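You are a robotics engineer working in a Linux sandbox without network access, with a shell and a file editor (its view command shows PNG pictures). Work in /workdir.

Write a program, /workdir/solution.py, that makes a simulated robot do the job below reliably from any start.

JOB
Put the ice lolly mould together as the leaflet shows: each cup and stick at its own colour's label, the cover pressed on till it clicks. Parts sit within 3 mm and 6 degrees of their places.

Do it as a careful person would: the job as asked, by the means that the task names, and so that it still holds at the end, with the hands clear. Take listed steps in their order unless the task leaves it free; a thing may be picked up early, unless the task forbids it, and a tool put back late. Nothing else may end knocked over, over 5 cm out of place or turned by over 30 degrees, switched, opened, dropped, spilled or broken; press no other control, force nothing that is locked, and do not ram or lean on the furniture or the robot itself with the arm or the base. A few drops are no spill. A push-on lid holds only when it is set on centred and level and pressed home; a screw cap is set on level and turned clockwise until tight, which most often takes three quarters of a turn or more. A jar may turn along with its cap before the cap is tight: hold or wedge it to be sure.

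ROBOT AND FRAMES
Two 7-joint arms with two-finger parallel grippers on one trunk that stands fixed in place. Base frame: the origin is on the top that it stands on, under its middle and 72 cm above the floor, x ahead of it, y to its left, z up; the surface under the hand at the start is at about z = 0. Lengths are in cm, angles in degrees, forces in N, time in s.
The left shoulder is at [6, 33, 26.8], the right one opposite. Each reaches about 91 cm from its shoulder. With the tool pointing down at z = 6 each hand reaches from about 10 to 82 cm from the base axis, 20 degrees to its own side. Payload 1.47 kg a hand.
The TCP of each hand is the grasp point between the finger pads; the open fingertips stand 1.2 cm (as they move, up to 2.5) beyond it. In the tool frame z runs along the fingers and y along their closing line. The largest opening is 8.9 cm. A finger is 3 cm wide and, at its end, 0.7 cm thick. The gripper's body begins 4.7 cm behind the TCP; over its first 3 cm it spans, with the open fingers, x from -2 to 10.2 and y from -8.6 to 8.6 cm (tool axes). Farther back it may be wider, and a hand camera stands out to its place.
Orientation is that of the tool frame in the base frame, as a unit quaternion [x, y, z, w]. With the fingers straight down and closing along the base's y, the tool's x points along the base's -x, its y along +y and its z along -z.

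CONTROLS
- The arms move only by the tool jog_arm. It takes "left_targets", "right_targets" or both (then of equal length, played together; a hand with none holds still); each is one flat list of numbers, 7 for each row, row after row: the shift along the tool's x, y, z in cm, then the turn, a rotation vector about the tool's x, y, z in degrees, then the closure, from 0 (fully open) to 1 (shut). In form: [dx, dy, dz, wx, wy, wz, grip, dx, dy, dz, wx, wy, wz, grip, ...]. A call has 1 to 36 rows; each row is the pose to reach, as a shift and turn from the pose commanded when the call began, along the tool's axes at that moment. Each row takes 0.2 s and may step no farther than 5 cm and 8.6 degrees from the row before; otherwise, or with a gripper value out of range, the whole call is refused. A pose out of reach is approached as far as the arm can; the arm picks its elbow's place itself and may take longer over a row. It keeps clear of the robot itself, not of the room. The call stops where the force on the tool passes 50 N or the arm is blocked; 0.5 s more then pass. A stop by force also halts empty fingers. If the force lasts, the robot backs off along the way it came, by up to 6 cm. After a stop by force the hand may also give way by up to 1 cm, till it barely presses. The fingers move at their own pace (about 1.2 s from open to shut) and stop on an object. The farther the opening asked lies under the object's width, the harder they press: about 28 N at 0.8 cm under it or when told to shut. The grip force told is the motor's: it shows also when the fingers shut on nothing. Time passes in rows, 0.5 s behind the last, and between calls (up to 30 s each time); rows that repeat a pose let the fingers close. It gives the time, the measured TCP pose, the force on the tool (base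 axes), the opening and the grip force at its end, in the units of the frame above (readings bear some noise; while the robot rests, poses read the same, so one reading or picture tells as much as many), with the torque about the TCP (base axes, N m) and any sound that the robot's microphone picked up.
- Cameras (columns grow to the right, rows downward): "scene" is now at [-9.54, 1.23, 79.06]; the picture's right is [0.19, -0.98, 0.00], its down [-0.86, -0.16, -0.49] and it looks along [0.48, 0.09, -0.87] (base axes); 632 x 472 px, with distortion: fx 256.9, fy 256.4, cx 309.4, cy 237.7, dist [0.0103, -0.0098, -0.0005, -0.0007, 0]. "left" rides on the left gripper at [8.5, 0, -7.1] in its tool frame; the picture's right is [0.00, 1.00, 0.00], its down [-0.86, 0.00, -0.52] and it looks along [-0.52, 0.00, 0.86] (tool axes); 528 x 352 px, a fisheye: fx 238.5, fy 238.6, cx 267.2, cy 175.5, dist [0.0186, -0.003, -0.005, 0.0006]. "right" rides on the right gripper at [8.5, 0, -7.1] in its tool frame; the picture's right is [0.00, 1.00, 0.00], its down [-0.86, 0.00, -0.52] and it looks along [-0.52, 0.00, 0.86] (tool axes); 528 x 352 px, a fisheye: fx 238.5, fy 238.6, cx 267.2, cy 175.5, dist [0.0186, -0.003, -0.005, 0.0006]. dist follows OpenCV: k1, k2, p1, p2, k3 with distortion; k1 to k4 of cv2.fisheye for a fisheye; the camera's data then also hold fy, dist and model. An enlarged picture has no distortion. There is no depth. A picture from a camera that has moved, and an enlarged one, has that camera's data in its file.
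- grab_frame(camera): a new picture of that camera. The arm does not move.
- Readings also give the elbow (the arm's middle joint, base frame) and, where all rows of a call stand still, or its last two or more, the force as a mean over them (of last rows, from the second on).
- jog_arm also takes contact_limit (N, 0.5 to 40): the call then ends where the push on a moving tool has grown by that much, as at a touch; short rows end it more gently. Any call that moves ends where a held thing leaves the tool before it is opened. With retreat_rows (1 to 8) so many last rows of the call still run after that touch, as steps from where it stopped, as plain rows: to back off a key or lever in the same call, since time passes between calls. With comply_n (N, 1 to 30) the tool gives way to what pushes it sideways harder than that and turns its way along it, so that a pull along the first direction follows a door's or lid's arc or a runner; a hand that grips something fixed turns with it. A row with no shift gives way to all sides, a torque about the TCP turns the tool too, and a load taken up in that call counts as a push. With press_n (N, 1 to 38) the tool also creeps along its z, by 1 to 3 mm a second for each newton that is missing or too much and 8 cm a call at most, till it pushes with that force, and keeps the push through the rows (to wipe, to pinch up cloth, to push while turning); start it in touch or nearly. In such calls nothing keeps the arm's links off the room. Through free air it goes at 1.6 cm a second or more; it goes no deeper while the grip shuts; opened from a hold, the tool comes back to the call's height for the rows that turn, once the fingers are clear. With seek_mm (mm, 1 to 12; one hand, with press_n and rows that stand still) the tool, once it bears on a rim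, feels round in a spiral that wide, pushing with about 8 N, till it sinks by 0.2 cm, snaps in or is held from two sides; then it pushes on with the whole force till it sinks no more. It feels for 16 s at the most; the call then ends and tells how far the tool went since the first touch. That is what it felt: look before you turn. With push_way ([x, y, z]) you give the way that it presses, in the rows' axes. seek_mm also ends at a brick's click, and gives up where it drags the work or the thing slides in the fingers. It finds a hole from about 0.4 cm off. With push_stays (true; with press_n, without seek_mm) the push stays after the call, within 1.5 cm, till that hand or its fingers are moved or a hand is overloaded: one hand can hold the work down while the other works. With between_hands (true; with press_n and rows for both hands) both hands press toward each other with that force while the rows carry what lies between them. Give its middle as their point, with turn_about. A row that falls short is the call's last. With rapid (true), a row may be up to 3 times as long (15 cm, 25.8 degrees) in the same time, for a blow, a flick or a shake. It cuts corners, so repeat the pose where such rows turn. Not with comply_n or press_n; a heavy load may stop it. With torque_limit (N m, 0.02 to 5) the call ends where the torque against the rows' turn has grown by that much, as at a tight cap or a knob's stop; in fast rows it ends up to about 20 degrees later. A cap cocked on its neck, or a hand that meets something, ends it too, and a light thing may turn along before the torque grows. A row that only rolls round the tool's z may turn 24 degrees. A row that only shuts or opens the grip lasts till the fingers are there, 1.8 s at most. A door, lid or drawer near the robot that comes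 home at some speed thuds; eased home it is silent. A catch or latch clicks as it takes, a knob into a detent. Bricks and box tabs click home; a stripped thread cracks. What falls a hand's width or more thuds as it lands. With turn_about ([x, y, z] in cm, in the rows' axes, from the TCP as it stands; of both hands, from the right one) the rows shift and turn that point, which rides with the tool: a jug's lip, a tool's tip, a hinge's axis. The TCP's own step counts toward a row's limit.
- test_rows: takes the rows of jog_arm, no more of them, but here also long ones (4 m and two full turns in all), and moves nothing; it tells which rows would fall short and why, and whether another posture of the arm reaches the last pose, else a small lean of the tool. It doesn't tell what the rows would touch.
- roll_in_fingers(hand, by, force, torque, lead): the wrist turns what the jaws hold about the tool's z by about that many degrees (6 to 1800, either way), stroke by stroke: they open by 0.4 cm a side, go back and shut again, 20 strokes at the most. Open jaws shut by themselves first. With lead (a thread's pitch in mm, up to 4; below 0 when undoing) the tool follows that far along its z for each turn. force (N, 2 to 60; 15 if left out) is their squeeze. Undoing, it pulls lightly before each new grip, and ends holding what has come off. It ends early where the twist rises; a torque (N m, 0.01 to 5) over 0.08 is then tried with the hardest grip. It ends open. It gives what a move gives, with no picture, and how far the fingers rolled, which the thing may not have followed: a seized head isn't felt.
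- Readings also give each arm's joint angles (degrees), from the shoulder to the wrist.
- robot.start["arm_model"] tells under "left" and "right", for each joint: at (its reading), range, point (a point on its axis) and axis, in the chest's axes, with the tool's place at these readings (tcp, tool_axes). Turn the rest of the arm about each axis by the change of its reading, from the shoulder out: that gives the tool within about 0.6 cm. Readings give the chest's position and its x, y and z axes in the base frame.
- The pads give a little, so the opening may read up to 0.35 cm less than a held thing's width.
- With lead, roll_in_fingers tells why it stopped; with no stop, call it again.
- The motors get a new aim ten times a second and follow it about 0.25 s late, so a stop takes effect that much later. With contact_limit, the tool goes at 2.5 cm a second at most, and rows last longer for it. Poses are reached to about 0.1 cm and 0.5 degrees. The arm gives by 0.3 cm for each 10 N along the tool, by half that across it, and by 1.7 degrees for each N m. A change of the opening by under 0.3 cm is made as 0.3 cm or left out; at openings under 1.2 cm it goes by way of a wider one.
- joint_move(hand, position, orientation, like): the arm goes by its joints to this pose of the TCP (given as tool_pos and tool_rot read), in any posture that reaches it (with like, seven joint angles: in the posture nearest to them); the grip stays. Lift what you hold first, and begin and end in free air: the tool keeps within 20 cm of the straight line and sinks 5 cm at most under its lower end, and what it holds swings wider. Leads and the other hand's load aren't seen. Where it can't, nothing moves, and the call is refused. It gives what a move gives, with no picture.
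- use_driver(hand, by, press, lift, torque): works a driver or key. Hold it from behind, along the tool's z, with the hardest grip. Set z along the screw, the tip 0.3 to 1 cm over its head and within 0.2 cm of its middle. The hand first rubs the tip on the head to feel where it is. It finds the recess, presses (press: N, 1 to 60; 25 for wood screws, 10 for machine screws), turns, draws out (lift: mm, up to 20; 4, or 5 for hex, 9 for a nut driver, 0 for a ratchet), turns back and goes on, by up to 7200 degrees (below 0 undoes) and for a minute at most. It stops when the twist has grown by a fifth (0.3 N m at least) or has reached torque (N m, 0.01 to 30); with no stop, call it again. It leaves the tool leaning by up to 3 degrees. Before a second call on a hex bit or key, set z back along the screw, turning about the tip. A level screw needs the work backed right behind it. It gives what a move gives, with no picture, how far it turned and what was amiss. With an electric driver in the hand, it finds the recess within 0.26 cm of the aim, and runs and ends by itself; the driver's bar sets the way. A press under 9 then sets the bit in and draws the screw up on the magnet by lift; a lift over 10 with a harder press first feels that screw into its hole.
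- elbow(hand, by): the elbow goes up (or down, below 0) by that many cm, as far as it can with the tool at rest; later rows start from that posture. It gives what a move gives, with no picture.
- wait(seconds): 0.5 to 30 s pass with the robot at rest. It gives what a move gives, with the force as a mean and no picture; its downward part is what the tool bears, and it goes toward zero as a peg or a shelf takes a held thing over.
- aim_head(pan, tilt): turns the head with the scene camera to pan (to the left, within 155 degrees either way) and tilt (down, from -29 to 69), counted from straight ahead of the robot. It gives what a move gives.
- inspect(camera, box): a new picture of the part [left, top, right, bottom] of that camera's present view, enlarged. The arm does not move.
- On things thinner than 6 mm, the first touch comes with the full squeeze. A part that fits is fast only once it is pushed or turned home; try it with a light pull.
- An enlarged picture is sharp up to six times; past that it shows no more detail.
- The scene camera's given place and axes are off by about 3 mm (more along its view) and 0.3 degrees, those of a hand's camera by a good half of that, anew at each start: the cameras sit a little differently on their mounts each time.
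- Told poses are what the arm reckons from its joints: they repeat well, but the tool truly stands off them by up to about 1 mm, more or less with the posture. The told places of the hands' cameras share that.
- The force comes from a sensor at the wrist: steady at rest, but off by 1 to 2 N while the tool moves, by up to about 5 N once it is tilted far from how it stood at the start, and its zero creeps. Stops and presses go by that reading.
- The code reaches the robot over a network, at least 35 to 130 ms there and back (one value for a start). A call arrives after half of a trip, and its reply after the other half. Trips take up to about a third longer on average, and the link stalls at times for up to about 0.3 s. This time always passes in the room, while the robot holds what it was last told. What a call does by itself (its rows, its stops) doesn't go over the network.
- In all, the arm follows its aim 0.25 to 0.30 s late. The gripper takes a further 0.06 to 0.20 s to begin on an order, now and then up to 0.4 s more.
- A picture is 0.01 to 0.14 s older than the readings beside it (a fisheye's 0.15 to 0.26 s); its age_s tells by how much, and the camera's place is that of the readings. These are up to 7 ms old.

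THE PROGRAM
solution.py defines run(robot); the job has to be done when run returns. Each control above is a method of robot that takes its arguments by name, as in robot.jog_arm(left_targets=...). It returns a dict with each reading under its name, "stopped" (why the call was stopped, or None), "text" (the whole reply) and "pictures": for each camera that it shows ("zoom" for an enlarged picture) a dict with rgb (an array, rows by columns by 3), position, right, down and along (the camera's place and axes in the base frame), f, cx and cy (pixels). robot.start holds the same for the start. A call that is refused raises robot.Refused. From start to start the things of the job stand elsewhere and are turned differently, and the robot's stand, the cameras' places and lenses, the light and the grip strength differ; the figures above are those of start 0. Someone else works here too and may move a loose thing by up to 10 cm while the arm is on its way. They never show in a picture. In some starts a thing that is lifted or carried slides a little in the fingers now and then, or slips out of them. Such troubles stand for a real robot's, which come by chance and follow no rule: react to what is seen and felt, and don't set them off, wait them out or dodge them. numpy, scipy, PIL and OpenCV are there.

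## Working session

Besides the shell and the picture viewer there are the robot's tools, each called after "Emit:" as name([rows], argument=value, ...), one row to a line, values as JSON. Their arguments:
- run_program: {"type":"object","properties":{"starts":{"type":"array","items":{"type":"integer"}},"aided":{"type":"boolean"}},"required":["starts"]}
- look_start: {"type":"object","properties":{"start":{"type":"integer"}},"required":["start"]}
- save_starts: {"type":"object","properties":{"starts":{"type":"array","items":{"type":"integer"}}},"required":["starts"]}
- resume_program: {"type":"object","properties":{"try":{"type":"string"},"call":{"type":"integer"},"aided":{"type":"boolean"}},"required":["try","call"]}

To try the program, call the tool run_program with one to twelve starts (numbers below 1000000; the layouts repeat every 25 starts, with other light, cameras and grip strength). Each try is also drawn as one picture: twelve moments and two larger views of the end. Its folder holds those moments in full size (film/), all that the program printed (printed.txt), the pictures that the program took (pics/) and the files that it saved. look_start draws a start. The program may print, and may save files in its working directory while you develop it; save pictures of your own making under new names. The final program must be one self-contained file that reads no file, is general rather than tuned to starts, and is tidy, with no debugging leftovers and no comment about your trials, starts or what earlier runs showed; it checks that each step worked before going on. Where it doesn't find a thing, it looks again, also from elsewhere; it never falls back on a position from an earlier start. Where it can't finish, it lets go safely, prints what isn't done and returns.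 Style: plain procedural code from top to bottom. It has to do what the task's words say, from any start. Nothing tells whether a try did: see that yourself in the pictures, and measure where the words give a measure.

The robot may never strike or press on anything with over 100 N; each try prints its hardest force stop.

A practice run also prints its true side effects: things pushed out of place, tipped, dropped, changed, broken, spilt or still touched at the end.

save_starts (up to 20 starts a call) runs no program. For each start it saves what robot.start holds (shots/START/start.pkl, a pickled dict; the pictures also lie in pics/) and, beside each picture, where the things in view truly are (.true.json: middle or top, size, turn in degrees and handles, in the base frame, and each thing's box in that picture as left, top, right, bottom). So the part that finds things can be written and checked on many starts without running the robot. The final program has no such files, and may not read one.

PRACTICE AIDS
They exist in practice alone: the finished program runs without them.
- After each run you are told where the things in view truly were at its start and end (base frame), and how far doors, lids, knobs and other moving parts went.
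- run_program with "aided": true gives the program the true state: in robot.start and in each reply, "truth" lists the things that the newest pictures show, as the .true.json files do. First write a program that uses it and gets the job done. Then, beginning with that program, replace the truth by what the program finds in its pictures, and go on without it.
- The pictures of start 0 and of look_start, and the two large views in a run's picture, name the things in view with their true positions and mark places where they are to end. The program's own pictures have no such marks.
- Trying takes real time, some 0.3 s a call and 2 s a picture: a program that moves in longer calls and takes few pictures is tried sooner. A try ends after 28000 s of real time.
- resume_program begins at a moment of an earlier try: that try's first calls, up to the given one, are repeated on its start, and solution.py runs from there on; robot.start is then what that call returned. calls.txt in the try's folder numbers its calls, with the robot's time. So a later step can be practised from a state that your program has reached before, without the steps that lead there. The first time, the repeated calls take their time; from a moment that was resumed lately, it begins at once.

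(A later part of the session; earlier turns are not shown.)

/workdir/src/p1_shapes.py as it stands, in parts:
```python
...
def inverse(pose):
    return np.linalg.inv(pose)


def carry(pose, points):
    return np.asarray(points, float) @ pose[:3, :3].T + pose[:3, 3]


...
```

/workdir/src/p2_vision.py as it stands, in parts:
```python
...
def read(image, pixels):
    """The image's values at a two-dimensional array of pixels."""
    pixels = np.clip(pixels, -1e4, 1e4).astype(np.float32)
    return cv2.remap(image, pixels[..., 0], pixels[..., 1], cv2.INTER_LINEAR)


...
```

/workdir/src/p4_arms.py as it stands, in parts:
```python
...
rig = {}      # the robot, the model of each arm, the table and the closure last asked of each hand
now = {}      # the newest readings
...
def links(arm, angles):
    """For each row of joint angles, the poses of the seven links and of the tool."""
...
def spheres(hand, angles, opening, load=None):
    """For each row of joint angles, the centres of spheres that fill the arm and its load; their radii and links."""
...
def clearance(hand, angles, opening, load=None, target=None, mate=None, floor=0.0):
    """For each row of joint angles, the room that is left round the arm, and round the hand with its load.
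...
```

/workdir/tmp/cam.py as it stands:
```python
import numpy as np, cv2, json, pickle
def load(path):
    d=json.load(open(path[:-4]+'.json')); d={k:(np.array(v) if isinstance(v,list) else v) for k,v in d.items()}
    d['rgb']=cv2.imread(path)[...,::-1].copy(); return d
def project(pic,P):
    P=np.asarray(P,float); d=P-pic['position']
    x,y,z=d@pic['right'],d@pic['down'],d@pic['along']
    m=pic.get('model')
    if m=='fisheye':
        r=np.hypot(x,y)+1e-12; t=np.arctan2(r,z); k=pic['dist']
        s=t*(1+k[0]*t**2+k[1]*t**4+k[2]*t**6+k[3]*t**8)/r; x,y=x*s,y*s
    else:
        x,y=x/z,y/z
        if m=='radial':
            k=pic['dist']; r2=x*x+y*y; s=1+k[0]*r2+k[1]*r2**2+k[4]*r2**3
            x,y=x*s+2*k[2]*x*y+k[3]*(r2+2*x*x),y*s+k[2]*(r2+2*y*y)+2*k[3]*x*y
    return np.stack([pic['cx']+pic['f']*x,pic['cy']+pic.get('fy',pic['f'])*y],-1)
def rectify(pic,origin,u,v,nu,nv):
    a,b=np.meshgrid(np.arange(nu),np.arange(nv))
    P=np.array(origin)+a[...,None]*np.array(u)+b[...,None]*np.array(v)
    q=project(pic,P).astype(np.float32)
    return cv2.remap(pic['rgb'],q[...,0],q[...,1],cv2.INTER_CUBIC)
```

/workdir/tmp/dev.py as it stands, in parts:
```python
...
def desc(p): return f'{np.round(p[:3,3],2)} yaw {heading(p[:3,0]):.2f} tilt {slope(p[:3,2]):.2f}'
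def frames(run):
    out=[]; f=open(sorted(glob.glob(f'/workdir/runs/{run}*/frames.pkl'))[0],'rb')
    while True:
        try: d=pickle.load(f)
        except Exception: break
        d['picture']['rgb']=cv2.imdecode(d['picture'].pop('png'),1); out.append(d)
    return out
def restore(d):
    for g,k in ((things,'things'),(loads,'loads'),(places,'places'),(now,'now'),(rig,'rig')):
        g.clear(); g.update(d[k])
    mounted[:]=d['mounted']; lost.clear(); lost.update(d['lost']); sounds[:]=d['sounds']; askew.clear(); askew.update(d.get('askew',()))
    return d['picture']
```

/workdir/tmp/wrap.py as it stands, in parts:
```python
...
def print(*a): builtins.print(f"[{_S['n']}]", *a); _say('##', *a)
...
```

```bash
cd /workdir && cat src/p6_task.py
```

```text
# ---------------------------------------------------------------- handling the parts

# How each kind of part may be held by its top: a cost, the width that the fingers close on, and the point between them.
TOP_GRIPS = {'cup': ((0, 5.5, shift(z=7.5)), (8, 3.3, shift(z=7.5) @ turn(z=90))),
             'cover': ((0, 5.6, shift(z=1.8)), (3, 5.6, shift(x=-3, z=1.8)), (3, 5.6, shift(x=3, z=1.8))),
             'stick': ((0, 1.0, shift(z=7.2) @ turn(z=90)), (8, 2.2, shift(z=7.2)))}
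# How it may be held when it lies: a cost, its axes along which the fingers may close, and the block between them.
SIDE_GRIPS = {'cup': ((0, (0, 1), block(1.22, 2.22, 0.2, 4.6)), (8, (0, 1), block(1.65, 2.75, CUP_RIM, CUP_TOP)),
                      (20, (2,), block(1.0, 2.0, 0, CUP_TOP))),
              'cover': [(0, (1, 2), block(2, 2.8, COVER_FOOT, COVER_TOP, x=x)) for x in (-7, 7)]
              + [(0, (1,), block(1.1, 2.4, 0, COVER_FOOT, x=x)) for x in PINS],
              'stick': ((0, (0, 1), block(0.15, 0.65, 0.3, 4.7)), (8, (0, 1), block(0.5, 1.1, 6.0, STICK_TOP)),
                        (16, (2,), block(1.4, 2.2, BLADE, GUARD_TOP)), (20, (1,), block(0.7, 2.4, BLADE, GUARD_TOP)))}
# The height of a part's foot while it is carried, and just before it goes into its place.
CARRY, HOVER = 14.5, {'cup': 9.0, 'cover': 10.6, 'stick': 10.0}
# How far beside the rack a held part leaves the view of it free.
BESIDE = {'cup': 9.0, 'cover': 14.0, 'stick': 9.0}
# How much wider than a part the fingers open: as a rule, and where room is short.
PLAY, TIGHT_PLAY = 2.0, 1.2
NEAR = 4.5   # from this far before its grip a hand takes a last look at a part
TOUCH = 3.0  # the force, in N, that counts as a touch
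PATIENCE = 15


def top_grips(across, point):
    """Grips from above round a point, upright or leaning and either way round; with their costs."""
    grips = []
    for cost, lean, aside in ((0, 0, 0), (4, -20, 0), (7, 15, 0), (12, 45, 1)):
        depth = (1 - (1.3 - aside) * abs(np.sin(np.radians(lean)))) / np.cos(np.radians(lean))
        grips += [(cost, point @ turn(z=flip) @ DOWN @ turn(y=lean) @ shift(aside, 0, depth - tip_reach(across)))
                  for flip in (0, 180)]
    return grips


def usual_grips(name):
    _, across, point = TOP_GRIPS[kind_of(name)][0]
    return across, [grip for _, grip in top_grips(across, point)[:2]]


def side_grips(name, opening, axis, centre, half):
    """At each lean, the best grip on a block of a lying part for which the fingers have room; with their costs."""
    pose, across, grips = things[name] @ centre, 2 * half[axis], []
    level = shift(*pose[:3, 3]) @ turn(z=heading(pose[:3, axis]) + 90) @ turn(x=slope(pose[:3, axis]) - 90) @ DOWN
    filling = carry(pose, list(itertools.product(*np.linspace(-half, half, 7).T)))
    nearby = [part for part in things if part == 'leaflet' or apart(things[part], pose)[0] < 30]
    balls = np.vstack([hand_spheres(across + 0.5)] + [hand_spheres(opening) - [0, 0, back, 0] for back in (0, 0.6, 2, 4)])
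    aside, depth = np.mgrid[-2.4:2.5:0.6, 1.3:-2.1:-0.25].reshape(2, -1)
    shifts = np.column_stack([aside, 0 * aside, depth - tip_reach(across)])
    for lean, flip in itertools.product((0, -20, 15, -35, 30, -50, 45, 60), (0, 180)):
        frame = level @ turn(z=flip) @ turn(y=lean)
        x, _, z = carry(inverse(frame), filling).T
        covered = ((np.abs(x - aside[:, None]) < 1.1) & (z < depth[:, None] - 0.65)).any(1)
        centres = carry(frame, shifts[:, None] + balls[:, :3])
        room = (np.minimum(centres[..., 2] - 0.2, gaps_to(centres, nearby)) - balls[:, 3]).min(1)
        costs = np.where(covered & (room > 0.08), abs(lean) / 4 + 2 * np.abs(aside) + 2 * (1.3 - depth), np.inf)
        if np.isfinite(costs.min()):
            grips.append((costs.min(), inverse(things[name]) @ frame @ shift(*shifts[costs.argmin()])))
    return grips


def grips_for(name):
    """Yields the ways to pick a part up as it now rests, as (cost, width, opening, grips with their own costs)."""
    pose, kind = things[name], kind_of(name)
    for surcharge, play in ((0, PLAY), (20, TIGHT_PLAY)):
        for cost, across, point in TOP_GRIPS[kind] if is_upright(pose) else ():
            yield cost + surcharge, across, across + play, top_grips(across, point)
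        for cost, axes, (centre, half) in () if is_upright(pose) else SIDE_GRIPS[kind]:
            for axis in axes:
                opening = min(2 * half[axis] + play, OPEN)
                grips = abs(pose[2, axis]) < 0.8 and side_grips(name, opening, axis, centre, half)
                if grips:
                    yield cost + surcharge + 10 * abs(pose[2, axis]), 2 * half[axis], opening, grips


def leaves_top_free(name, grip, across):
    """Whether the other hand could take a part by its top while it is held in this grip."""
    top_width, tops = usual_grips(name)
    giver, taker = hand_spheres(across + PLAY), hand_spheres(top_width + PLAY)
    return any((cdist(carry(grip, giver[:, :3]), carry(top, taker[:, :3])) - giver[:, 3:] - taker[:, 3]).min() > 0.6
               for top in tops)


def is_upright(pose):
    return slope(pose[:3, 2]) < 35


def picking_way(name, grip):
    """The tool's poses on its way to a grip: down from above, and for a lying part along the fingers at the end."""
    goal = things[name] @ grip
    near = things[name] @ shift(z=NEAR) @ grip if is_upright(things[name]) else goal @ shift(z=-NEAR)
    return line(shift(z=CARRY - 1 - NEAR) @ near, near, 3) + [goal]


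def placing_ways(name, grip):
    """Ways that show the rack from beside it and then lead a part, held in this grip, into its place."""
    ways = []
    for flip, side in itertools.product((0, 180), (-1, 1)):
        seat = things['rack'] @ places[name] @ turn(z=flip)
        above = shift(z=CARRY - seat[2, 3]) @ seat @ grip
        beside = things['rack'] @ shift(z=CARRY) @ turn(z=flip) @ grip @ shift(y=side * BESIDE[kind_of(name)])
        ways.append(line(shift(z=above[2, 3] - beside[2, 3]) @ beside, above, 3)[:-1] + line(above, seat @ grip, 3))
    return ways


def picking_plan(hand, name, cost, across, opening, options):
    """The least cost of these grips for a hand; then the hand, the width, the opening, the grips and their costs."""
    grips, extra = [grip for _, grip in options], cost + np.array([own for own, _ in options], float)
    for miss in misses:
        extra += [25 * np.less(apart(miss, things[name] @ grip), (1.5, 12)).all() for grip in grips]
    if is_upright(things[name]):
        placing = [best_way(hand, placing_ways(name, grip), across + PLAY, (name, inverse(grip)), name, [])[0]
                   for grip in grips[::2]]
        extra += np.minimum(np.repeat(placing, 2), 60 if kind_of(name) == 'stick' else 20)
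    else:
        extra += [0 if leaves_top_free(name, grip, across) else 20 for grip in grips]
    costs = rate_ways(hand, [picking_way(name, grip) for grip in grips], opening, None, name, [])[0] + extra
    return costs.min(), hand, across, opening, grips, extra


def picking_plans(name):
    """The plans to pick a part up, the best first; kinds of grip that cannot beat it are left out."""
    plans = []
    for option in grips_for(name):
        if plans and plans[0][0] < option[0] + 4:
            break
        plans = sorted(plans + [picking_plan(hand, name, *option) for hand in HANDS], key=lambda plan: plan[0])
    return plans


def feel_way(hand, goal, name):
    """Moves the fingers slowly toward a part, and gives up if they touch something too soon."""
    if apart(rig[hand]['aim'], goal)[0] > 0.1:
        slide(hand, goal, 0.5, contact_limit=TOUCH)
    if apart(tool(hand), goal)[0] > 0.5:
        slide(hand, tool(hand) @ shift(z=-4))
        raise Setback(f'the fingers met something on their way to the {name}')


def close_on(hand, name, grip, across):
    """Shuts the fingers on a part, and makes sure that they hold it."""
    opening = width(hand)
    set_opening(hand, across - 1.0)
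    if not is_holding(hand, across) or width(hand) > across + 0.4:
        found = width(hand)
        set_opening(hand, opening)
        slide(hand, tool(hand) @ shift(z=-3))
        raise Setback(f'the fingers closed to {found} cm on the {name}')
    rig[hand]['holding'] = width(hand)
    loads[hand] = name, inverse(grip)


def let_go(hand):
    name, held = loads.pop(hand)
    things[name] = tool(hand) @ held
    set_opening(hand, width(hand) + PLAY)


def pick_up(name):
    for _, hand, across, opening, grips, extra in picking_plans(name):
        best = start_way(hand, [picking_way(name, grip) for grip in grips], opening, name, extra)
        if best is not None:
            break
    else:
        lost.add(name)
        raise Setback(f'neither hand can get at the {name}')
    set_opening(hand, opening)
    picture = take_picture(hand)
    stayed = sight(picture, name)
    look_round(picture, name)
    *_, near, goal = picking_way(name, grips[best])
    if not stayed or not is_free(hand, goal, name):
        raise Setback(f'the {name} or a thing near it has been moved')
    misses.append(goal)
    lost.add(name)
    slide(hand, shift(z=max(LOOSE_TOP + 3 - near[2, 3], 0)) @ near)
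    feel_way(hand, near, name)
    measure(close_up(hand, name, things[name]), name)
    *_, near, goal = picking_way(name, grips[best])
    slide(hand, near)
    feel_way(hand, goal, name)
    close_on(hand, name, grips[best], across)
    misses.clear()
    lost.discard(name)
    askew.discard(name)
    if slope(things.pop(name)[:3, 2]) > 5:
        slide(hand, near, 0.5, contact_limit=2 * TOUCH)
    rise(hand, CARRY)


def check_grip(hand, camera):
    """Measures how a part sits in the fingers, between whose flats it may have slid and turned."""
    name, held = loads[hand]
    picture, pads = close_up(camera, name, tool(hand) @ held), tool(hand) @ shift(z=1.5)
    hands = [(hand_shape(width(side)), tool(side)) for side in {hand, camera}]

    def fit_from(pose, *stages):
        for slack, reach in stages:
            pose, share = fit(picture, SHAPES[kind_of(name)], pose, pads,
                              [0.1 * slack, 0.3, 0.1 * slack, 0.5, slack, 1.5], colour_of(name), hands, reach)
        return share, pose

    share, pose = fit_from(tool(hand) @ held, (0.5, 0.5), (2.5, 0.25))
    if share < 0.85:
        starts = [shift(z=-slid) @ pads @ turn(y=tilt) @ inverse(pads) @ pose
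                  for slid in (0, 0.7, 1.5) for tilt in (0, -6, 6, -15, 15)]
        share, pose = max([(share + 0.06, pose)] + [fit_from(start, (6, 0.6), (2.5, 0.25)) for start in starts],
                          key=lambda result: result[0])
    if share < SURE:
        return False
    loads[hand] = name, inverse(tool(hand)) @ pose
    if apart(loads[hand][1], held)[1] > 9:
        raise Setback(f'the {name} has turned in the fingers')
    return True


def hand_over(giver):
    """Turns a part upright in the air, holding it out toward the other hand, which takes it by its top."""
    taker, (name, held), random = other(giver), loads[giver], rig['random']
    across, grips = usual_grips(name)
    if not leaves_top_free(name, inverse(held), width(giver)):
        set_down(giver)
        raise Setback(f'the {name} has to be gripped anew to pass it on')

    def approaches(spot):
        return [line(spot @ grip @ shift(z=-7), spot @ grip, 3) for grip in grips]

    tilt = max(slope((DOWN @ held)[:3, 2]) / 2, 45)
    spots = [shift(*random.uniform([24, -15, 22], [42, 15, 30])) @ turn(z=random.uniform(0, 360))
             @ turn(y=random.uniform(-tilt, tilt)) for _ in range(240)]
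    spots = sorted(spots, key=lambda spot: (spot @ inverse(held))[1, 2] * rig[giver]['point'][0, 1])[:80]
    offers = [line(spot @ inverse(held), spot @ inverse(held) @ shift(z=-6), 2) for spot in spots]
    giving, postures = rate_ways(giver, offers, width(giver), loads[giver], None, [], 10)
    taking = rate_ways(taker, sum(map(approaches, spots), []), across + PLAY, None, None, [], 10)[0]
    costs = {k: giving[k] + best_way(taker, approaches(spots[k]), across + PLAY, mate=postures[k, :1])[0]
             for k in np.argsort(giving + taking.reshape(-1, 2).min(1))[:12]}
    best = min(costs, key=costs.get)
    if not np.isfinite(costs[best]):
        set_down(giver)
        raise Setback(f'the {name} has to be gripped anew to pass it on')
    park(taker, postures[best])
    travel(giver, postures[best, 0])
    set_opening(taker, across + PLAY)
    best = start_way(taker, approaches(tool(giver) @ held), across + PLAY)
    if best is None:
        raise Setback(f'the {taker} hand cannot get at the {name}')
    if not check_grip(giver, taker):
        raise Setback(f'the {taker} hand does not see the {name}')
    goal = tool(giver) @ loads[giver][1] @ grips[best]
    slide(taker, goal @ shift(z=-4))
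    feel_way(taker, goal, name)
    close_on(taker, name, grips[best], across)
    del loads[giver]
    set_opening(giver, width(giver) + PLAY)
    slide(giver, tool(giver) @ shift(z=-6))


def put_in(hand):
    """Takes the held part to its place and lowers it till it bears on something."""
    name, held = loads[hand]
    kind, ways = kind_of(name), placing_ways(name, inverse(held))
    best = start_way(hand, ways, width(hand) + PLAY)
    if best is None:
        set_down(hand)
        raise Setback(f'the {name} has to be gripped anew to reach its place')
    seat = ways[best][-1] @ held
    seen = check_grip(hand, hand)
    if not sight(take_picture(hand), 'rack'):
        raise Setback('the rack has been moved')

    def tool_at(height):
        goal = nearest_way_round(things['rack'] @ places[name], seat)
        return shift(z=height - goal[2, 3]) @ goal @ inverse(loads[hand][1])

    if kind == 'cover':
        measure(close_up(hand, 'rack', things['rack']), 'rack')
    slide(hand, tool_at(CARRY))
    slide(hand, tool_at(HOVER[kind]), 0.5, contact_limit=TOUCH)
    if kind != 'cover':
        measure(take_picture(hand, carry(seat, [0, 0, 7]), 9), 'rack')
        slide(hand, tool_at(HOVER[kind]))
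    slide(hand, tool_at(seat[2, 3] - 0.2), 0.3, contact_limit=2 * TOUCH if kind == 'cover' else TOUCH)
    lacking = (tool(hand) @ loads[hand][1])[2, 3] - seat[2, 3]
    if lacking > 1.2:
        if not seen or rig['setbacks'] % 3 == 2:
            set_down(hand)
        raise Setback(f'the {name} stopped {lacking:.1f} cm short of its place')
    let_go(hand)
    rise(hand, CARRY)
    return hand


def set_down(hand):
    """Sets the held part on a free patch of the table, where both hands reach it."""
    name, held = loads[hand]
    rise(hand, CARRY)
    centres, _, link = spheres(hand, joints(hand)[None], width(hand), loads[hand])
    drop = centres[0, link == 7, 2].min()
    lengths = {'leaflet': 24, 'rack': 12, 'cover': 12, 'wood stand': 10}
    taken = [carry(pose, np.linspace([-1, 0, 0], [1, 0, 0], 9) * lengths.get(part, 0)) for part, pose in things.items()]
    taken = np.vstack(taken + [(0, 0, 0), (12, 0, 0), (12, 33, 0), (12, -33, 0)])
    spots = carry(rig['table'], [(x, y, 0) for x in range(-62, -15, 4) for y in range(14, 107, 4)])
    merits = np.minimum(cdist(spots, taken).min(1), 18) - np.linalg.norm(spots - [33, 0, 0], axis=1) / 6
    middle = (tool(hand) @ held)[:3, 3] * [1, 1, 0]
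    goals = [shift(*spot) @ turn(z=yaw) @ shift(*-middle) @ tool(hand)
             for spot in spots[np.argsort(-merits)[:3]] for yaw in (0, 90, 180, 270)]
    start_way(hand, [line(goal, shift(z=1 - drop) @ goal, 3) for goal in goals], width(hand) + PLAY)
    slide(hand, shift(z=-drop - 1) @ tool(hand), 0.5, contact_limit=TOUCH)
    let_go(hand)
    lost.add(name)
    rise(hand)


def look_at_place(name):
    """Brings a hand over a part's place; gives that hand."""
    above = things['rack'] @ places[name] @ shift(z=CARRY - 4)
    hand = go_and_look([above @ grip for grip in usual_grips(name)[1]], HANDS)
    if not hand:
        raise Setback(f'no hand gets over the place of the {name}')
    return hand


def press_cover(hand):
    """Presses on the middle of the cover with the shut fingers, harder and harder, till it clicks."""
    set_opening(hand, 0)
    top = nearest_way_round(things['rack'] @ shift(z=RACK_TOP + COVER_TOP + tip_reach(0)) @ DOWN, tool(hand))
    slide(hand, shift(z=3) @ top)
    slide(hand, shift(z=-0.3) @ top, 0.3, contact_limit=TOUCH)
    if abs(tool(hand)[2, 3] - top[2, 3] - 0.3) < 1.0:
        for _ in range(10):
            if has_clicked() or slide(hand, shift(z=-0.25) @ rig[hand]['aim'])['stopped']:
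                break
    rise(hand, CARRY)


def has_clicked():
    return any('snap' in sound or 'click' in sound for sound in sounds)


def check_place(picture, name):
    """Measures whether a part sits in its place."""
    rack, share = refit(picture, 'rack', things['rack'], 0.5)
    if share < SURE:
        lost.update(('rack', name))
        raise Setback('the rack has been moved')
    note('rack', rack)
    seat = rack @ places[name]
    pose, share = fit(picture, shape_of(name, seat), seat, seat @ shift(z=6 * (name != 'cover')),
                      [0.3, 0.3, 0.3, 3, 3, 5], colour_of(name), screens(name, seat), 0.6)
    distance, angle = apart(pose @ shift(z=4.5), seat @ shift(z=4.5))
    if share < 0.45 or distance > 0.55 or angle > 6:
        things[name] = pose
        lost.update([name] * (share < 0.45))
        raise Setback(f'the {name} does not sit in its place')


def is_about_in_place(name):
    seat = things['rack'] @ places[name]
    distance, angle = apart(nearest_way_round(things[name], seat) @ shift(z=4.5), seat @ shift(z=4.5))
    return distance < 0.9 and angle < 10


def mount(name):
    """One attempt to bring a part to its place, from whatever state an earlier attempt has left."""
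    for needed in ['rack'] + [name] * (not loads):
        if needed in lost or needed not in things:
            survey(needed)
    if not loads and is_about_in_place(name):
        hand = look_at_place(name)
    else:
        if not loads:
            pick_up(name)
        for hand, (_, held) in list(loads.items()):
            if slope((DOWN @ held)[:3, 2]) > 50:
                hand_over(hand)
        hand = put_in(*loads)
    if name == 'cover' and not has_clicked():
        press_cover(hand)
    check_place(take_picture(hand, carry(things['rack'] @ places[name], [0, 0, 5]), 13), name)
    if name == 'cover' and not has_clicked():
        raise Setback('the cover has not clicked')
    mounted.append(name)
    note('rack', things['rack'])


def persist(step, *arguments):
    """Tries a step again after a setback, with the hands lifted clear."""
    for rig['setbacks'] in itertools.count():
        try:
            return step(*arguments)
        except Setback as setback:
            if rig['setbacks'] >= PATIENCE:
                raise
            print(f'Trying again: {setback}.')
        for hand in HANDS:
            with contextlib.suppress(Setback):
                rise(hand, CARRY)


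def get_bearings():
    if 'rack' in lost or not lost:
        survey('rack')
    find_places()


def run(robot):
    now.update(robot.start)
    gains = {camera: white_balance(picture) for camera, picture in now['pictures'].items()}
    lenses = {camera: balanced(picture, gains[camera]) for camera, picture in now['pictures'].items()}
    rig.update(robot=robot, random=np.random.default_rng(0), gains=gains, lenses=lenses)
    for hand in HANDS:
        rig[hand] = model_arm(hand)
        rig[hand].update(aim=tool(hand), closure=0.0, offset=calibrate(hand))
    overview = dict(rig['lenses']['scene'])
    rig['table'] = find_table(overview)
    things['leaflet'] = locate(overview, 'leaflet')[0]
    try:
        persist(get_bearings)
        for name in PARTS:
            persist(mount, name)
    except Setback as setback:
        print(f'Giving up: {setback}. Not in place:', ', '.join(name for name in PARTS if name not in mounted))
    with contextlib.suppress(Setback):
        for hand in list(loads):
            set_down(hand)
    with contextlib.suppress(Setback):
        park_empty_hands()
```

```bash
cd /workdir && cat tmp/dev.py tmp/wrap.py tmp/v3.py tmp/v5.py; ls runs | tail -30
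```

```text
import sys,json,pickle,glob,time,os
sys.path.insert(0,'/workdir/tmp')
for f in sorted(glob.glob('/workdir/src/p[0-9]*.py')): exec(compile(open(f).read(),f,'exec'))
from cam import load, rectify
def truth_things(s):
    T={}
    for c in ['scene','left','right']:
        for t in json.load(open(f'/workdir/shots/{s}/pics/000_{c}.true.json'))['things']: T[t['name']]=t
    return true_poses(T.values())
def true_poses(things):
    out={}
    for t in things:
        w=t['name'].split(); kind=w[-1]; name=(w[0]+' '+kind) if kind in('cup','stick') else 'wood stand' if kind=='stand' else kind
        out[name]=shift(*t['centre'])@turn(z=t['yaw'])@turn(y=-t['tilt'])@shift(z=-t['size'][2]/2)
        if t['tilt']==0: out[name][2,3]=t['foot_top_z'][0]
    return out
def start_of(s): return pickle.load(open(f'/workdir/shots/{s}/start.pkl','rb'))
def draw_hulls(im,pic,shape,pose,col=(0,255,255),k=1):
    for s in shape['solids']:
        px=(project(pic,carry(pose,s['points']))+.5)*k-.5
        cv2.polylines(im,[np.round(cv2.convexHull(px.astype(np.float32))*16).astype(np.int32)],True,col,1,cv2.LINE_AA,4)
    for l in shape['loops']:
        cv2.polylines(im,[np.round(((project(pic,carry(pose,l))+.5)*k-.5)*16).astype(np.int32)],True,col,1,cv2.LINE_AA,4)
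def montage(ims,n,out='/workdir/tmp/a.png'):
    h=max(i.shape[0] for i in ims); w=max(i.shape[1] for i in ims); o=[]
    for i in ims:
        c=np.zeros((h,w,3),np.uint8); c[:i.shape[0],:i.shape[1]]=i; o.append(c)
    while len(o)%n: o.append(o[0]*0)
    cv2.imwrite(out,np.vstack([np.hstack(o[i:i+n]) for i in range(0,len(o),n)])[...,::-1])
def show_fit(pic,shape,pose,colour=None,others=(),k=1):
    im=cv2.resize(pic['rgb'],None,fx=k,fy=k,interpolation=cv2.INTER_CUBIC)
    pts,out,rim=edge_points(pic,shape,pose,others)
    if len(pts)==0: return im
    px=project(pic,carry(pose,pts)); n=project(pic,carry(pose,pts+.01*out))-px; n/=np.linalg.norm(n,axis=1,keepdims=True)
    off,cl=edge_offsets(pic,px,n,3,colour,rim)
    for p,o,c,nn in zip(px,off,cl,n):
        col=(0,255,255) if abs(o)<1.5 and c>.3 else (255,0,0) if c>.3 else (0,0,255)
        cv2.circle(im,tuple(np.round(((p+.5)*k-.5)*16).astype(int)),16,col,-1,cv2.LINE_AA,4)
    return im
def tool_of(pic):
    R=np.stack([pic['right'],pic['down'],pic['along']],1); C=np.array([[0,1,0],[-.8557,0,-.5175],[-.5175,0,.8557]]).T
    T=np.eye(4); T[:3,:3]=R@C.T; T[:3,3]=pic['position']-T[:3,:3]@[8.5,0,-7.1]; return T
def desc(p): return f'{np.round(p[:3,3],2)} yaw {heading(p[:3,0]):.2f} tilt {slope(p[:3,2]):.2f}'
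def frames(run):
    out=[]; f=open(sorted(glob.glob(f'/workdir/runs/{run}*/frames.pkl'))[0],'rb')
    while True:
        try: d=pickle.load(f)
        except Exception: break
        d['picture']['rgb']=cv2.imdecode(d['picture'].pop('png'),1); out.append(d)
    return out
def restore(d):
    for g,k in ((things,'things'),(loads,'loads'),(places,'places'),(now,'now'),(rig,'rig')):
        g.clear(); g.update(d[k])
    mounted[:]=d['mounted']; lost.clear(); lost.update(d['lost']); sounds[:]=d['sounds']; askew.clear(); askew.update(d.get('askew',()))
    return d['picture']

# ================= development wrapper =================
import pickle, time, traceback, builtins
_log = open('log.txt', 'w'); _frames = open('frames.pkl', 'wb'); _S = {'n': 0, 'pic': 0, 'truth': {}, 'last': None}
def _say(*a): builtins.print(*a, file=_log, flush=True)
def print(*a): builtins.print(f"[{_S['n']}]", *a); _say('##', *a)
def _true(items):
    out = {}
    for t in items or []:
        w = t['name'].split(); kind = w[-1]
        name = (w[0] + ' ' + kind) if kind in ('cup', 'stick') else 'wood stand' if kind == 'stand' else kind
        out[name] = shift(*t['centre']) @ turn(z=t['yaw']) @ turn(y=-t['tilt']) @ shift(z=-t['size'][2] / 2)
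        if t['tilt'] == 0: out[name][2, 3] = t['foot_top_z'][0]
    return out
def _d(p): return 'None' if p is None else f'({p[0,3]:.2f} {p[1,3]:.2f} {p[2,3]:.2f} yaw {heading(p[:3,0]):.1f} tilt {slope(p[:3,2]):.1f})'
def _err(name, pose):
    t = _S['truth'].get(name)
    if t is None or pose is None: return ''
    e = (pose @ shift(z=4.2))[:3, 3] - (t @ shift(z=4.2))[:3, 3] if kind_of(name) in ('cup', 'stick') else pose[:3, 3] - t[:3, 3]
    return f'err {e[0]:.2f} {e[1]:.2f} {e[2]:.2f} ang {apart(nearest_way_round(pose, t), t)[1]:.1f} truetilt {slope(t[:3,2]):.0f}'
_call = call
def call(control, **arguments):
    _S['n'] += 1; t0 = time.time()
    try: r = _call(control, **arguments)
    except Blocked as e:
        h = arguments.get('hand'); _say(_S['n'], 'REFUSED', control, h, h and joints(h).round().astype(int).tolist(), '->', np.round(arguments.get('like', [])).astype(int).tolist(), np.round(arguments.get('position', []), 1), str(e)[20:80]); raise
    if 'truth' in r and control in ('grab_frame', 'inspect'): _S['truth'] = _true(r['truth'])
    hand = arguments.get('hand') or ('left' if 'left_targets' in arguments else 'right' if 'right_targets' in arguments else None)
    if hand:
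        extra = ''
        if control == 'joint_move': extra = f"dq {np.abs(joints(hand) - arguments['like']).max():.0f}"
        if 'contact_limit' in arguments: extra = 'guarded'
        if control == 'joint_move':
            c = shift(*arguments['position']); c[:3, :3] = Rotation.from_quat(arguments['orientation']).as_matrix()
        else:
            row = arguments[hand + '_targets'][-7:]; c = _S.get(hand, tool(hand)) @ shift(*row[:3]) @ turn(*row[3:6])
        if r['stopped']: c = tool(hand)
        _S[hand] = c
        if apart(tool(hand), c)[0] > 0.15 or apart(tool(hand), c)[1] > 0.8: extra += f" off {(tool(hand) - c)[:3, 3].round(2)} {turn_of(tool(hand) @ inverse(c)).round(1)}"
        _say(f"{_S['n']} t{now['time_s']:.0f} {control} {hand} {_d(tool(hand))} w {width(hand)} F {now[hand + '_wrist_force']} q {joints(hand).round().astype(int).tolist()} {extra}",
             (r['stopped'] or '')[:70], [l for l in r['text'].splitlines() if l.startswith('heard')] or '')
    return r
_take = take_picture
def take_picture(camera, centre=None, radius=0.0):
    p = _take(camera, centre, radius); _S['pic'] += 1
    _say(f"{_S['n']} picture #{_S['pic']} {camera} {'zoom' if centre is not None else 'wide'} f {p['f']:.0f}")
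    q = {k: v for k, v in p.items() if k != 'rgb'}; q['png'] = cv2.imencode('.png', p['rgb'])[1]
    pickle.dump({'n': _S['n'], 'camera': camera, 'picture': q, 'things': things, 'loads': loads, 'mounted': mounted, 'places': places, 'lost': lost, 'askew': askew, 'sounds': sounds,
                 'now': {k: v for k, v in now.items() if k not in ('pictures',)}, 'truth': _S['truth'],
                 'rig': {k: v for k, v in rig.items() if k not in ('robot', 'lenses')}}, _frames); _frames.flush()
    return p
_locate = locate
def locate(picture, name):
    t0 = time.time(); _S['in'] = 1; pose, share = _locate(picture, name); _S['in'] = 0
    if share > 0.3 or name == _S.get('name'): _say(f'      locate {name} {_d(pose)} share {share:.2f} {_err(name, pose)} {time.time() - t0:.1f}s')
    return pose, share
_refit = refit
def refit(picture, name, pose, reach, freely=False):
    new, share = _refit(picture, name, pose, reach, freely)
    if not _S.get('in'): _say(f'      refit {name} {_d(new)} share {share:.2f} moved {apart(new, pose)[0]:.2f} {apart(new, pose)[1]:.1f} {_err(name, new)}')
    return new, share
_fit = fit
def fit(picture, shape, pose, frame, spread, colour=None, others=(), reach=0.6):
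    new, share = _fit(picture, shape, pose, frame, spread, colour, others, reach)
    if spread[0] not in (3, 0.7):
        step = inverse(pose) @ new
        _say(f'      fit {colour} {_d(new)} share {share:.2f} step {step[:3,3].round(2)} {turn_of(step).round(1)}', _err(_S.get('name'), new))
    return new, share
_la = locate_askew
def locate_askew(picture, name, views):
    t0 = time.time(); _S['in'] = 1; pose, share = _la(picture, name, views); _S['in'] = 0
    _say(f'      ASKEW {name} views {len(views)} {_d(pose)} share {share:.2f} {_err(name, pose)} {time.time() - t0:.1f}s'); return pose, share
def _wrap(fn):
    f = globals()[fn]
    def g(*a):
        if fn == 'mount': _S['name'] = a[0]
        _say(f'--- {fn}', *[x for x in a if isinstance(x, str)]); return f(*a)
    globals()[fn] = g
for _f in ('mount', 'pick_up', 'hand_over', 'put_in', 'set_down', 'survey', 'press_cover', 'check_place', 'find_places', 'check_grip'): _wrap(_f)
_run = run
def run(robot):
    t0 = time.time(); _S['truth'] = _true(robot.start.get('truth'))
    pickle.dump(robot.start, open('start.pkl', 'wb'))
    try: _run(robot)
    except Exception: _say(traceback.format_exc()); print('CRASH', traceback.format_exc().splitlines()[-1])
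    _say('places', {k: v[0, 3] for k, v in places.items()})
    print('mounted', len(mounted), 'pictures', _S['pic'], 'real', round(time.time() - t0), 'sim', now['time_s'])
exec(open('tmp/dev.py').read())
np.set_printoptions(precision=1,suppress=True,linewidth=200)
F=frames('024_start200'); P=[d for d in F if 64<=d['n']<=66]
restore(P[-1]); pictures=[d['picture'] for d in P]
shares={n:recognise(n,pictures) for n in loose_things()}
print(shares, rig['setbacks'])
def put(hand,q):
    p=links(rig[hand],q[None])[0,7]
    now[hand+'_joint angles']=list(q); now[hand+'_tool_pos']=list(p[:3,3]); now[hand+'_tool_rot']=Rotation.from_matrix(p[:3,:3]).as_quat(); rig[hand]['aim']=p
def swing(hand,q):
    qs=np.linspace(joints(hand),q,9)
    print('swing',hand,q,links(rig[hand],q[None])[0,7,:3,3],clearance(hand,qs,width(hand))[0]); put(hand,q)
def set_opening(*a): raise SystemExit
pick_up('purple cup')
exec(open('tmp/dev.py').read())
import re
np.set_printoptions(precision=1,suppress=True,linewidth=220)
F=frames('024_start200'); restore(F[0])
ok=[];bad=[]
for f in sorted(glob.glob('runs/0[12]*/log.txt')):
    prev={}
    for l in open(f):
        m=re.match(r'(\d+) REFUSED joint_move (\w+) (\[.*?\]) -> (\[.*?\]) (.*)',l)
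        if m: bad.append((f[5:-8],m[1],m[2],np.array(eval(m[3]),float),np.array(eval(m[4]),float)))
        m=re.match(r'(\d+) t\d+ (joint_move|jog_arm) (\w+) .* q (\[.*?\]) (?:dq (\d+))?',l)
        if m:
            q=np.array(eval(m[4]),float)
            if m[5] and m[3] in prev: ok.append((f[5:-8],m[1],m[3],prev[m[3]],q,int(m[5])))
            prev[m[3]]=q
bad.append(('a','69','right',np.array([-2,-13,0,26,2,137,-91.]),np.array([8.4,-19.8,11.4,73.7,-19.5,81.9,-99.2])))
def feat(hand,a,b):
    qs=np.linspace(a,b,21); P=links(rig[hand],qs)[:,7]; p=P[:,:3,3]
    ang=np.array([apart(P[0],x)[1] for x in P]); tilt=[slope(x[:3,2]) for x in P]
    return np.array([np.linalg.norm(p[-1]-p[0]),np.linalg.norm(p-np.linspace(p[0],p[-1],21),axis=1).max(),p[:,2].max()-max(p[0,2],p[-1,2]),ang[-1],tilt[0],tilt[-1],np.abs(b-a).max(),p[-1,2]])
X=np.array([np.r_[o[3][1:6],o[4][1:6]] for o in ok])
for b in bad:
    if b[4][5]>100: continue
    print('BAD',b[0],b[1],b[2],b[3],b[4],feat(*b[2:5]))
    d=np.abs(X-np.r_[b[3][1:6],b[4][1:6]]).sum(1)
    for k in np.argsort(d)[:4]: o=ok[k]; print('    ',o[0],o[1],o[2],o[3],o[4],o[5],feat(*o[2:5]))
FF=np.array([feat(*o[2:5]) for o in ok[::3]])
print(np.percentile(FF,[0,1,10,50,90,99,100],axis=0))
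print('-----')
D=np.array([np.abs(o[4]-o[3]) for o in ok]); 
B=np.array([np.abs(b[4]-b[3]) for b in bad])
for j in range(7): print(j,np.histogram(D[:,j],[0,15,30,40,45,50,60,75,400])[0],np.histogram(B[:,j],[0,15,30,40,45,50,60,75,400])[0])
def zturn(hand,a,b):
    P=links(rig[hand],np.array([a,b]))[:,7]; return np.degrees(np.arccos(np.clip(P[0,:3,2]@P[1,:3,2],-1,1)))
print(np.histogram([zturn(*o[2:5]) for o in ok],[0,10,20,30,40,50,60,200])[0]); print([round(zturn(*b[2:5])) for b in bad])
for o in ok:
    if abs(o[4][5]-o[3][5])>50: print(o[0],o[1],o[2],o[3],o[4],o[5],feat(*o[2:5]),round(zturn(*o[2:5])))
017_start35
017_start37
017_start39
017_start43
023_start103
023_start104
023_start106
023_start139
023_start158
023_start163
023_start169
023_start175
023_start181
023_start195
023_start24
023_start37
024_start200
024_start202
024_start206
024_start208
024_start213
024_start219
025_start200
025_start202
025_start206
025_start209
025_start213
025_start217
025_start219
025_start223
```

```bash
cd /workdir && head -60 runs/025_start206/log.txt | cut -c1-330
```

```text
      fit dark (46.18 -0.27 33.95 yaw 180.0 tilt 180.0) share 0.56 step [ 0.11 -0.17  0.17] [-0. -0.  0.] 
      fit dark (27.59 -37.19 36.26 yaw 180.0 tilt 180.0) share 0.54 step [-0.19  0.12  0.07] [-0. -0.  0.] 
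      locate leaflet (46.28 -14.78 0.02 yaw -135.5 tilt 0.0) share 0.94 err 0.58 0.32 0.02 ang 0.5 truetilt 0 1.2s
--- survey rack
1 t2 joint_move left (50.20 25.53 49.53 yaw -149.4 tilt 179.6) w 8.89 F [0.3, 0.4, 0.0] q [13, 4, -4, 66, 0, 109, -140] dq 8  
2 t4 joint_move left (35.81 43.72 61.08 yaw -119.7 tilt 179.9) w 8.89 F [0.1, -0.1, 0.0] q [-2, 0, -17, 45, 0, 135, -140] dq 18 off [ 0.14 -0.06 -0.04] [-0.1 -0.1 -0.2]  
3 t6 joint_move right (28.40 -37.01 53.82 yaw -169.5 tilt 169.6) w 8.89 F [0.1, -0.2, 0.1] q [-47, -43, 14, 98, 12, 113, 140] dq 0  
4 t8 joint_move right (25.45 -39.34 66.83 yaw -165.8 tilt 159.7) w 8.89 F [0.0, 0.0, 0.3] q [-39, -29, 7, 64, 6, 124, 140] dq 0  
5 t9 joint_move right (21.37 -41.92 74.02 yaw -166.3 tilt 149.9) w 8.89 F [-0.8, 0.3, 0.4] q [-32, -15, 0, 30, 1, 135, 140] dq 2  
6 picture #1 scene zoom f 612
7 picture #2 scene zoom f 629
8 picture #3 scene zoom f 714
      locate rack (-3.13 -0.68 -0.00 yaw 0.5 tilt 0.0) share 0.31 err -31.53 7.42 -0.00 ang 42.5 truetilt 0 1.4s
      locate rack (28.86 -7.76 -0.01 yaw -137.3 tilt 0.0) share 0.83 err 0.46 0.34 -0.01 ang 0.3 truetilt 0 2.1s
      locate rack (28.87 -7.77 -0.01 yaw -137.3 tilt 0.0) share 0.82 err 0.47 0.33 -0.01 ang 0.3 truetilt 0 0.9s
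      locate wood stand (6.81 -11.88 -0.01 yaw -139.7 tilt 0.0) share 0.57  1.1s
      locate wood stand (6.75 -11.75 -0.01 yaw -140.2 tilt 0.0) share 0.50  1.0s
      locate yellow cup (47.81 20.12 -0.01 yaw 40.5 tilt 0.0) share 0.99 err 0.61 0.42 -0.01 ang 0.5 truetilt 0 1.0s
      locate yellow cup (47.82 20.11 -0.01 yaw 40.4 tilt 0.0) share 0.96 err 0.62 0.41 -0.01 ang 0.6 truetilt 0 0.8s
      locate purple cup (36.86 22.83 -0.01 yaw 4.7 tilt 0.0) share 1.00 err 0.56 0.33 -0.01 ang 0.3 truetilt 0 0.8s
      locate purple cup (36.88 22.82 -0.01 yaw 4.8 tilt 0.0) share 1.00 err 0.58 0.32 -0.01 ang 0.3 truetilt 0 0.5s
      locate green cup (43.13 7.65 -0.01 yaw 42.0 tilt 0.0) share 1.00 err 0.52 0.35 -0.01 ang 0.0 truetilt 0 0.7s
      locate green cup (43.14 7.64 -0.01 yaw 42.2 tilt 0.0) share 1.00 err 0.54 0.34 -0.01 ang 0.2 truetilt 0 0.6s
      locate orange cup (43.42 31.30 -0.01 yaw 77.5 tilt 0.0) share 0.99 err 0.62 0.40 -0.01 ang 0.5 truetilt 0 0.5s
      locate orange cup (43.43 31.29 -0.01 yaw 77.6 tilt 0.0) share 0.99 err 0.63 0.39 -0.01 ang 0.6 truetilt 0 0.6s
      locate cover (-1.26 0.15 1.95 yaw -1.5 tilt 180.0) share 0.33 err -16.06 -20.45 1.95 ang 180.0 truetilt 0 0.8s
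      locate cover (15.34 20.92 -0.00 yaw -142.2 tilt 0.0) share 0.84 err 0.54 0.32 -0.00 ang 0.2 truetilt 0 1.0s
      locate yellow stick (8.68 -10.19 0.58 yaw 39.9 tilt 0.0) share 1.00 err 0.58 0.31 -0.02 ang 1.1 truetilt 0 0.3s
      locate yellow stick (8.71 -10.18 0.58 yaw 40.5 tilt 0.0) share 1.00 err 0.61 0.32 -0.02 ang 0.5 truetilt 0 1.0s
      locate yellow stick (39.74 -12.50 0.60 yaw 35.3 tilt 0.0) share 0.54 err 31.64 -2.00 -0.00 ang 5.7 truetilt 0 0.5s
      locate purple stick (1.10 -16.66 0.59 yaw 41.0 tilt 0.0) share 1.00 err 0.61 0.34 -0.01 ang 0.0 truetilt 0 0.4s
      locate purple stick (1.13 -16.64 0.59 yaw 41.2 tilt 0.0) share 1.00 err 0.63 0.35 -0.01 ang 0.2 truetilt 0 0.6s
      locate green stick (12.42 -6.93 0.60 yaw 39.7 tilt 0.0) share 1.00 err 0.52 0.27 0.00 ang 1.3 truetilt 0 0.5s
      locate green stick (12.43 -6.89 0.60 yaw 40.5 tilt 0.0) share 0.97 err 0.53 0.31 0.00 ang 0.5 truetilt 0 0.5s
      locate orange stick (4.91 -13.45 0.59 yaw 40.4 tilt 0.0) share 1.00 err 0.61 0.25 -0.01 ang 0.6 truetilt 0 0.4s
      locate orange stick (4.94 -13.44 0.59 yaw 40.1 tilt 0.0) share 0.97 err 0.64 0.26 -0.01 ang 0.9 truetilt 0 0.6s
--- find_places
9 picture #4 scene zoom f 1447
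--- mount cover
--- pick_up cover
10 t22 joint_move left (30.25 12.78 61.16 yaw -179.4 tilt 179.7) w 8.89 F [-0.1, 0.0, -0.1] q [27, 0, 13, 45, 0, 135, -140] dq 13  
11 t24 joint_move right (29.03 -35.63 77.25 yaw -133.3 tilt 141.1) w 8.89 F [0.1, 0.0, 0.4] q [-13, -9, 2, 24, 4, 126, 132] dq 10  
12 t26 joint_move right (32.49 -24.17 80.82 yaw -99.5 tilt 131.6) w 8.89 F [0.6, 0.1, 0.2] q [-3, -6, 11, 23, 9, 115, 126] dq 29  
13 t27 joint_move right (48.76 -17.58 67.40 yaw -82.9 tilt 150.5) w 8.89 F [-1.3, -0.6, 1.6] q [4, 6, 16, 40, 2, 106, 106] dq 36 stopped (right hand): the force on the tool passed its limit at 50 N ( 
## Trying again: the right arm was stopped on its way: stopped (right hand): the force on the tool passed its limit at 50 N (the readings are from after the stop); the commanded pose is now the measured one.
--- mount cover
--- pick_up cover
14 t32 joint_move left (30.19 12.72 61.15 yaw -179.4 tilt 179.8) w 8.89 F [0.0, -0.2, -0.2] q [27, 0, 13, 45, 0, 135, -140] dq 13  
15 t35 joint_move right (46.21 7.41 47.42 yaw -33.7 tilt 163.2) w 8.89 F [0.3, 0.1, -0.1] q [33, 11, 13, 68, 0, 85, 79] dq 0  
16 t37 joint_move right (30.96 -8.23 19.66 yaw -45.6 tilt 137.9) w 8.89 F [0.3, 0.1, 0.3] q [34, 14, 5, 107, 7, 100, 79] dq 1  
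17 t38 joint_move right (27.40 6.30 16.31 yaw -4.1 tilt 158.6) w 8.89 F [-0.1, 0.4, -0.1] q [53, 16, 7, 105, 2, 79, 62] dq 1  
18 t40 joint_move right (15.41 20.90 16.47 yaw 37.7 tilt 179.8) w 8.89 F [-0.1, 0.1, 0.1] q [72, 18, 10, 105, -4, 57, 45] dq 2  
19 t42 jog_arm right (15.42 20.89 16.35 yaw 37.7 tilt 179.9) w 7.6 F [0.1, 0.1, 0.1] q [72, 18, 10, 105, -4, 57, 45]   
20 picture #5 right wide f 238
      locate cover (14.84 20.86 -0.01 yaw -142.5 tilt 0.0) share 0.83 err 0.04 0.26 -0.01 ang 0.5 truetilt 0 1.2s
21 t44 jog_arm right (14.82 20.83 12.97 yaw 37.7 tilt 179.9) w 7.6 F [0.1, 0.1, 0.1] q [72, 21, 10, 107, -4, 52, 46]   
22 t47 jog_arm right (14.87 20.82 7.43 yaw 37.7 tilt 179.8) w 7.6 F [0.3, 0.0, 0.0] q [72, 26, 9, 110, -6, 45, 47] guarded  
23 picture #6 right zoom f 289
      refit cover (14.86 20.84 0.02 yaw -142.4 tilt 0.0) share 0.92 moved 0.04 0.1 err 0.06 0.24 0.02 ang 0.4 truetilt 0
      refit cover (14.86 20.84 0.02 yaw -142.4 tilt 0.0) share 0.92 moved 0.04 0.1 err 0.06 0.24 0.02 ang 0.4 truetilt 0
```

```bash
cd /workdir && ls runs/025_start206 runs/025_start206/film; cat runs/025_start206/printed.txt | head -30; sed -n 1,20p runs/025_start206/calls.txt | cut -c1-400
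```

```text
runs/025_start206:
calls.txt
film
film.png
frames.pkl
log.txt
pics
printed.txt
solution.py
start.pkl

runs/025_start206/film:
00_0s.png
01_32s.png
02_50s.png
03_80s.png
04_108s.png
05_140s.png
06_178s.png
07_212s.png
08_263s.png
09_331s.png
10_388s.png
11_476s.png
[13] Trying again: the right arm was stopped on its way: stopped (right hand): the force on the tool passed its limit at 50 N (the readings are from after the stop); the commanded pose is now the measured one.
[26] Trying again: the fingers met something on their way to the cover.
[53] Trying again: TEST DROP of the cover at u=0.9.
[114] Trying again: the rack has been moved.
[145] Trying again: TEST DROP of the cover at u=0.6.
[178] Trying again: the rack has been moved.
[202] Trying again: the cover does not sit in its place.
[263] mounted 1 pictures 69 real 595 sim 476.2
1 2.1 s joint_move
2 4.5 s joint_move
3 6.0 s joint_move
4 7.6 s joint_move
5 9.1 s joint_move
6 9.2 s inspect
7 9.3 s inspect
8 9.5 s inspect
9 16.1 s inspect
10 22.4 s joint_move
11 24.2 s joint_move
12 25.8 s joint_move
13 27.3 s joint_move
14 32.1 s joint_move
15 34.7 s joint_move
16 37.1 s joint_move
17 38.4 s joint_move
18 40.5 s joint_move
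19 42.0 s jog_arm
20 42.1 s grab_frame
```

View /workdir/runs/025_start206/film/01_32s.png

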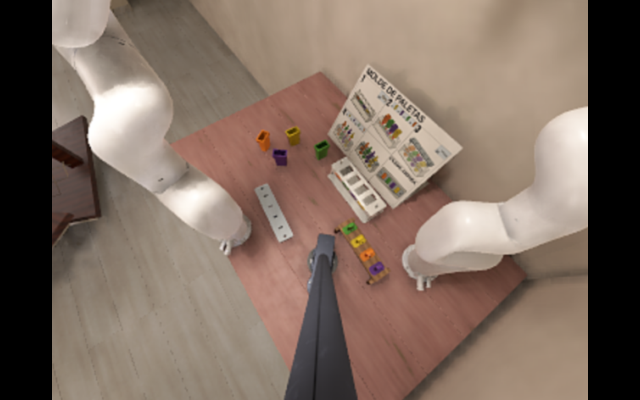

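```bash
cd /workdir && cat > tmp/v6.py <<'E'
exec(open('tmp/dev.py').read())
np.set_printoptions(precision=1,suppress=True,linewidth=200)
F=frames('025_start206'); restore(F[3])
print(desc(rig['table']))
def put(hand,q):
    q=np.array(q,float);p=links(rig[hand],q[None])[0,7]
    now[hand+'_joint angles']=list(q); now[hand+'_tool_pos']=list(p[:3,3]); now[hand+'_tool_rot']=Rotation.from_matrix(p[:3,:3]).as_quat(); rig[hand]['aim']=p
put('left',[27, 0, 13, 45, 0, 135, -140])
for q in ([-3, -6, 11, 23, 9, 115, 126],[4, 6, 16, 40, 2, 106, 106],[33, 11, 13, 68, 0, 85, 79]):
    q=np.array([q],float)
    c,r,l=spheres('right',q,8.9)
    t=carry(inverse(rig['table']),c[0])
    print(q,clearance('right',q,8.9), 'max x', (t[:,0]+r).max(), t[np.argmax(t[:,0]+r)], l[np.argmax(t[:,0]+r)], 'tcp', carry(inverse(rig['table']),links(rig['right'],q)[0,7,:3,3]))
E
python tmp/v6.py
```

```text
[  9.2 -68.8   0. ] yaw -45.00 tilt 0.00
[[ -3.  -6.  11.  23.   9. 115. 126.]] (array([10.9]), array([8.7])) max x -8.725262372795008 [-10.7  46.4  88.3] 7 tcp [-14.7  48.4  80.6]
[[  4.   6.  16.  40.   2. 106. 106.]] (array([4.8]), array([-1.1])) max x 1.1378598835003202 [-1.8 54.9 72.1] 7 tcp [-8.  64.2 66.8]
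[[33. 11. 13. 68.  0. 85. 79.]] (array([2.7]), array([7.5])) max x -12.213967442644318 [-18.2  42.3  63.9] 3 tcp [-27.4  79.9  47.3]
```

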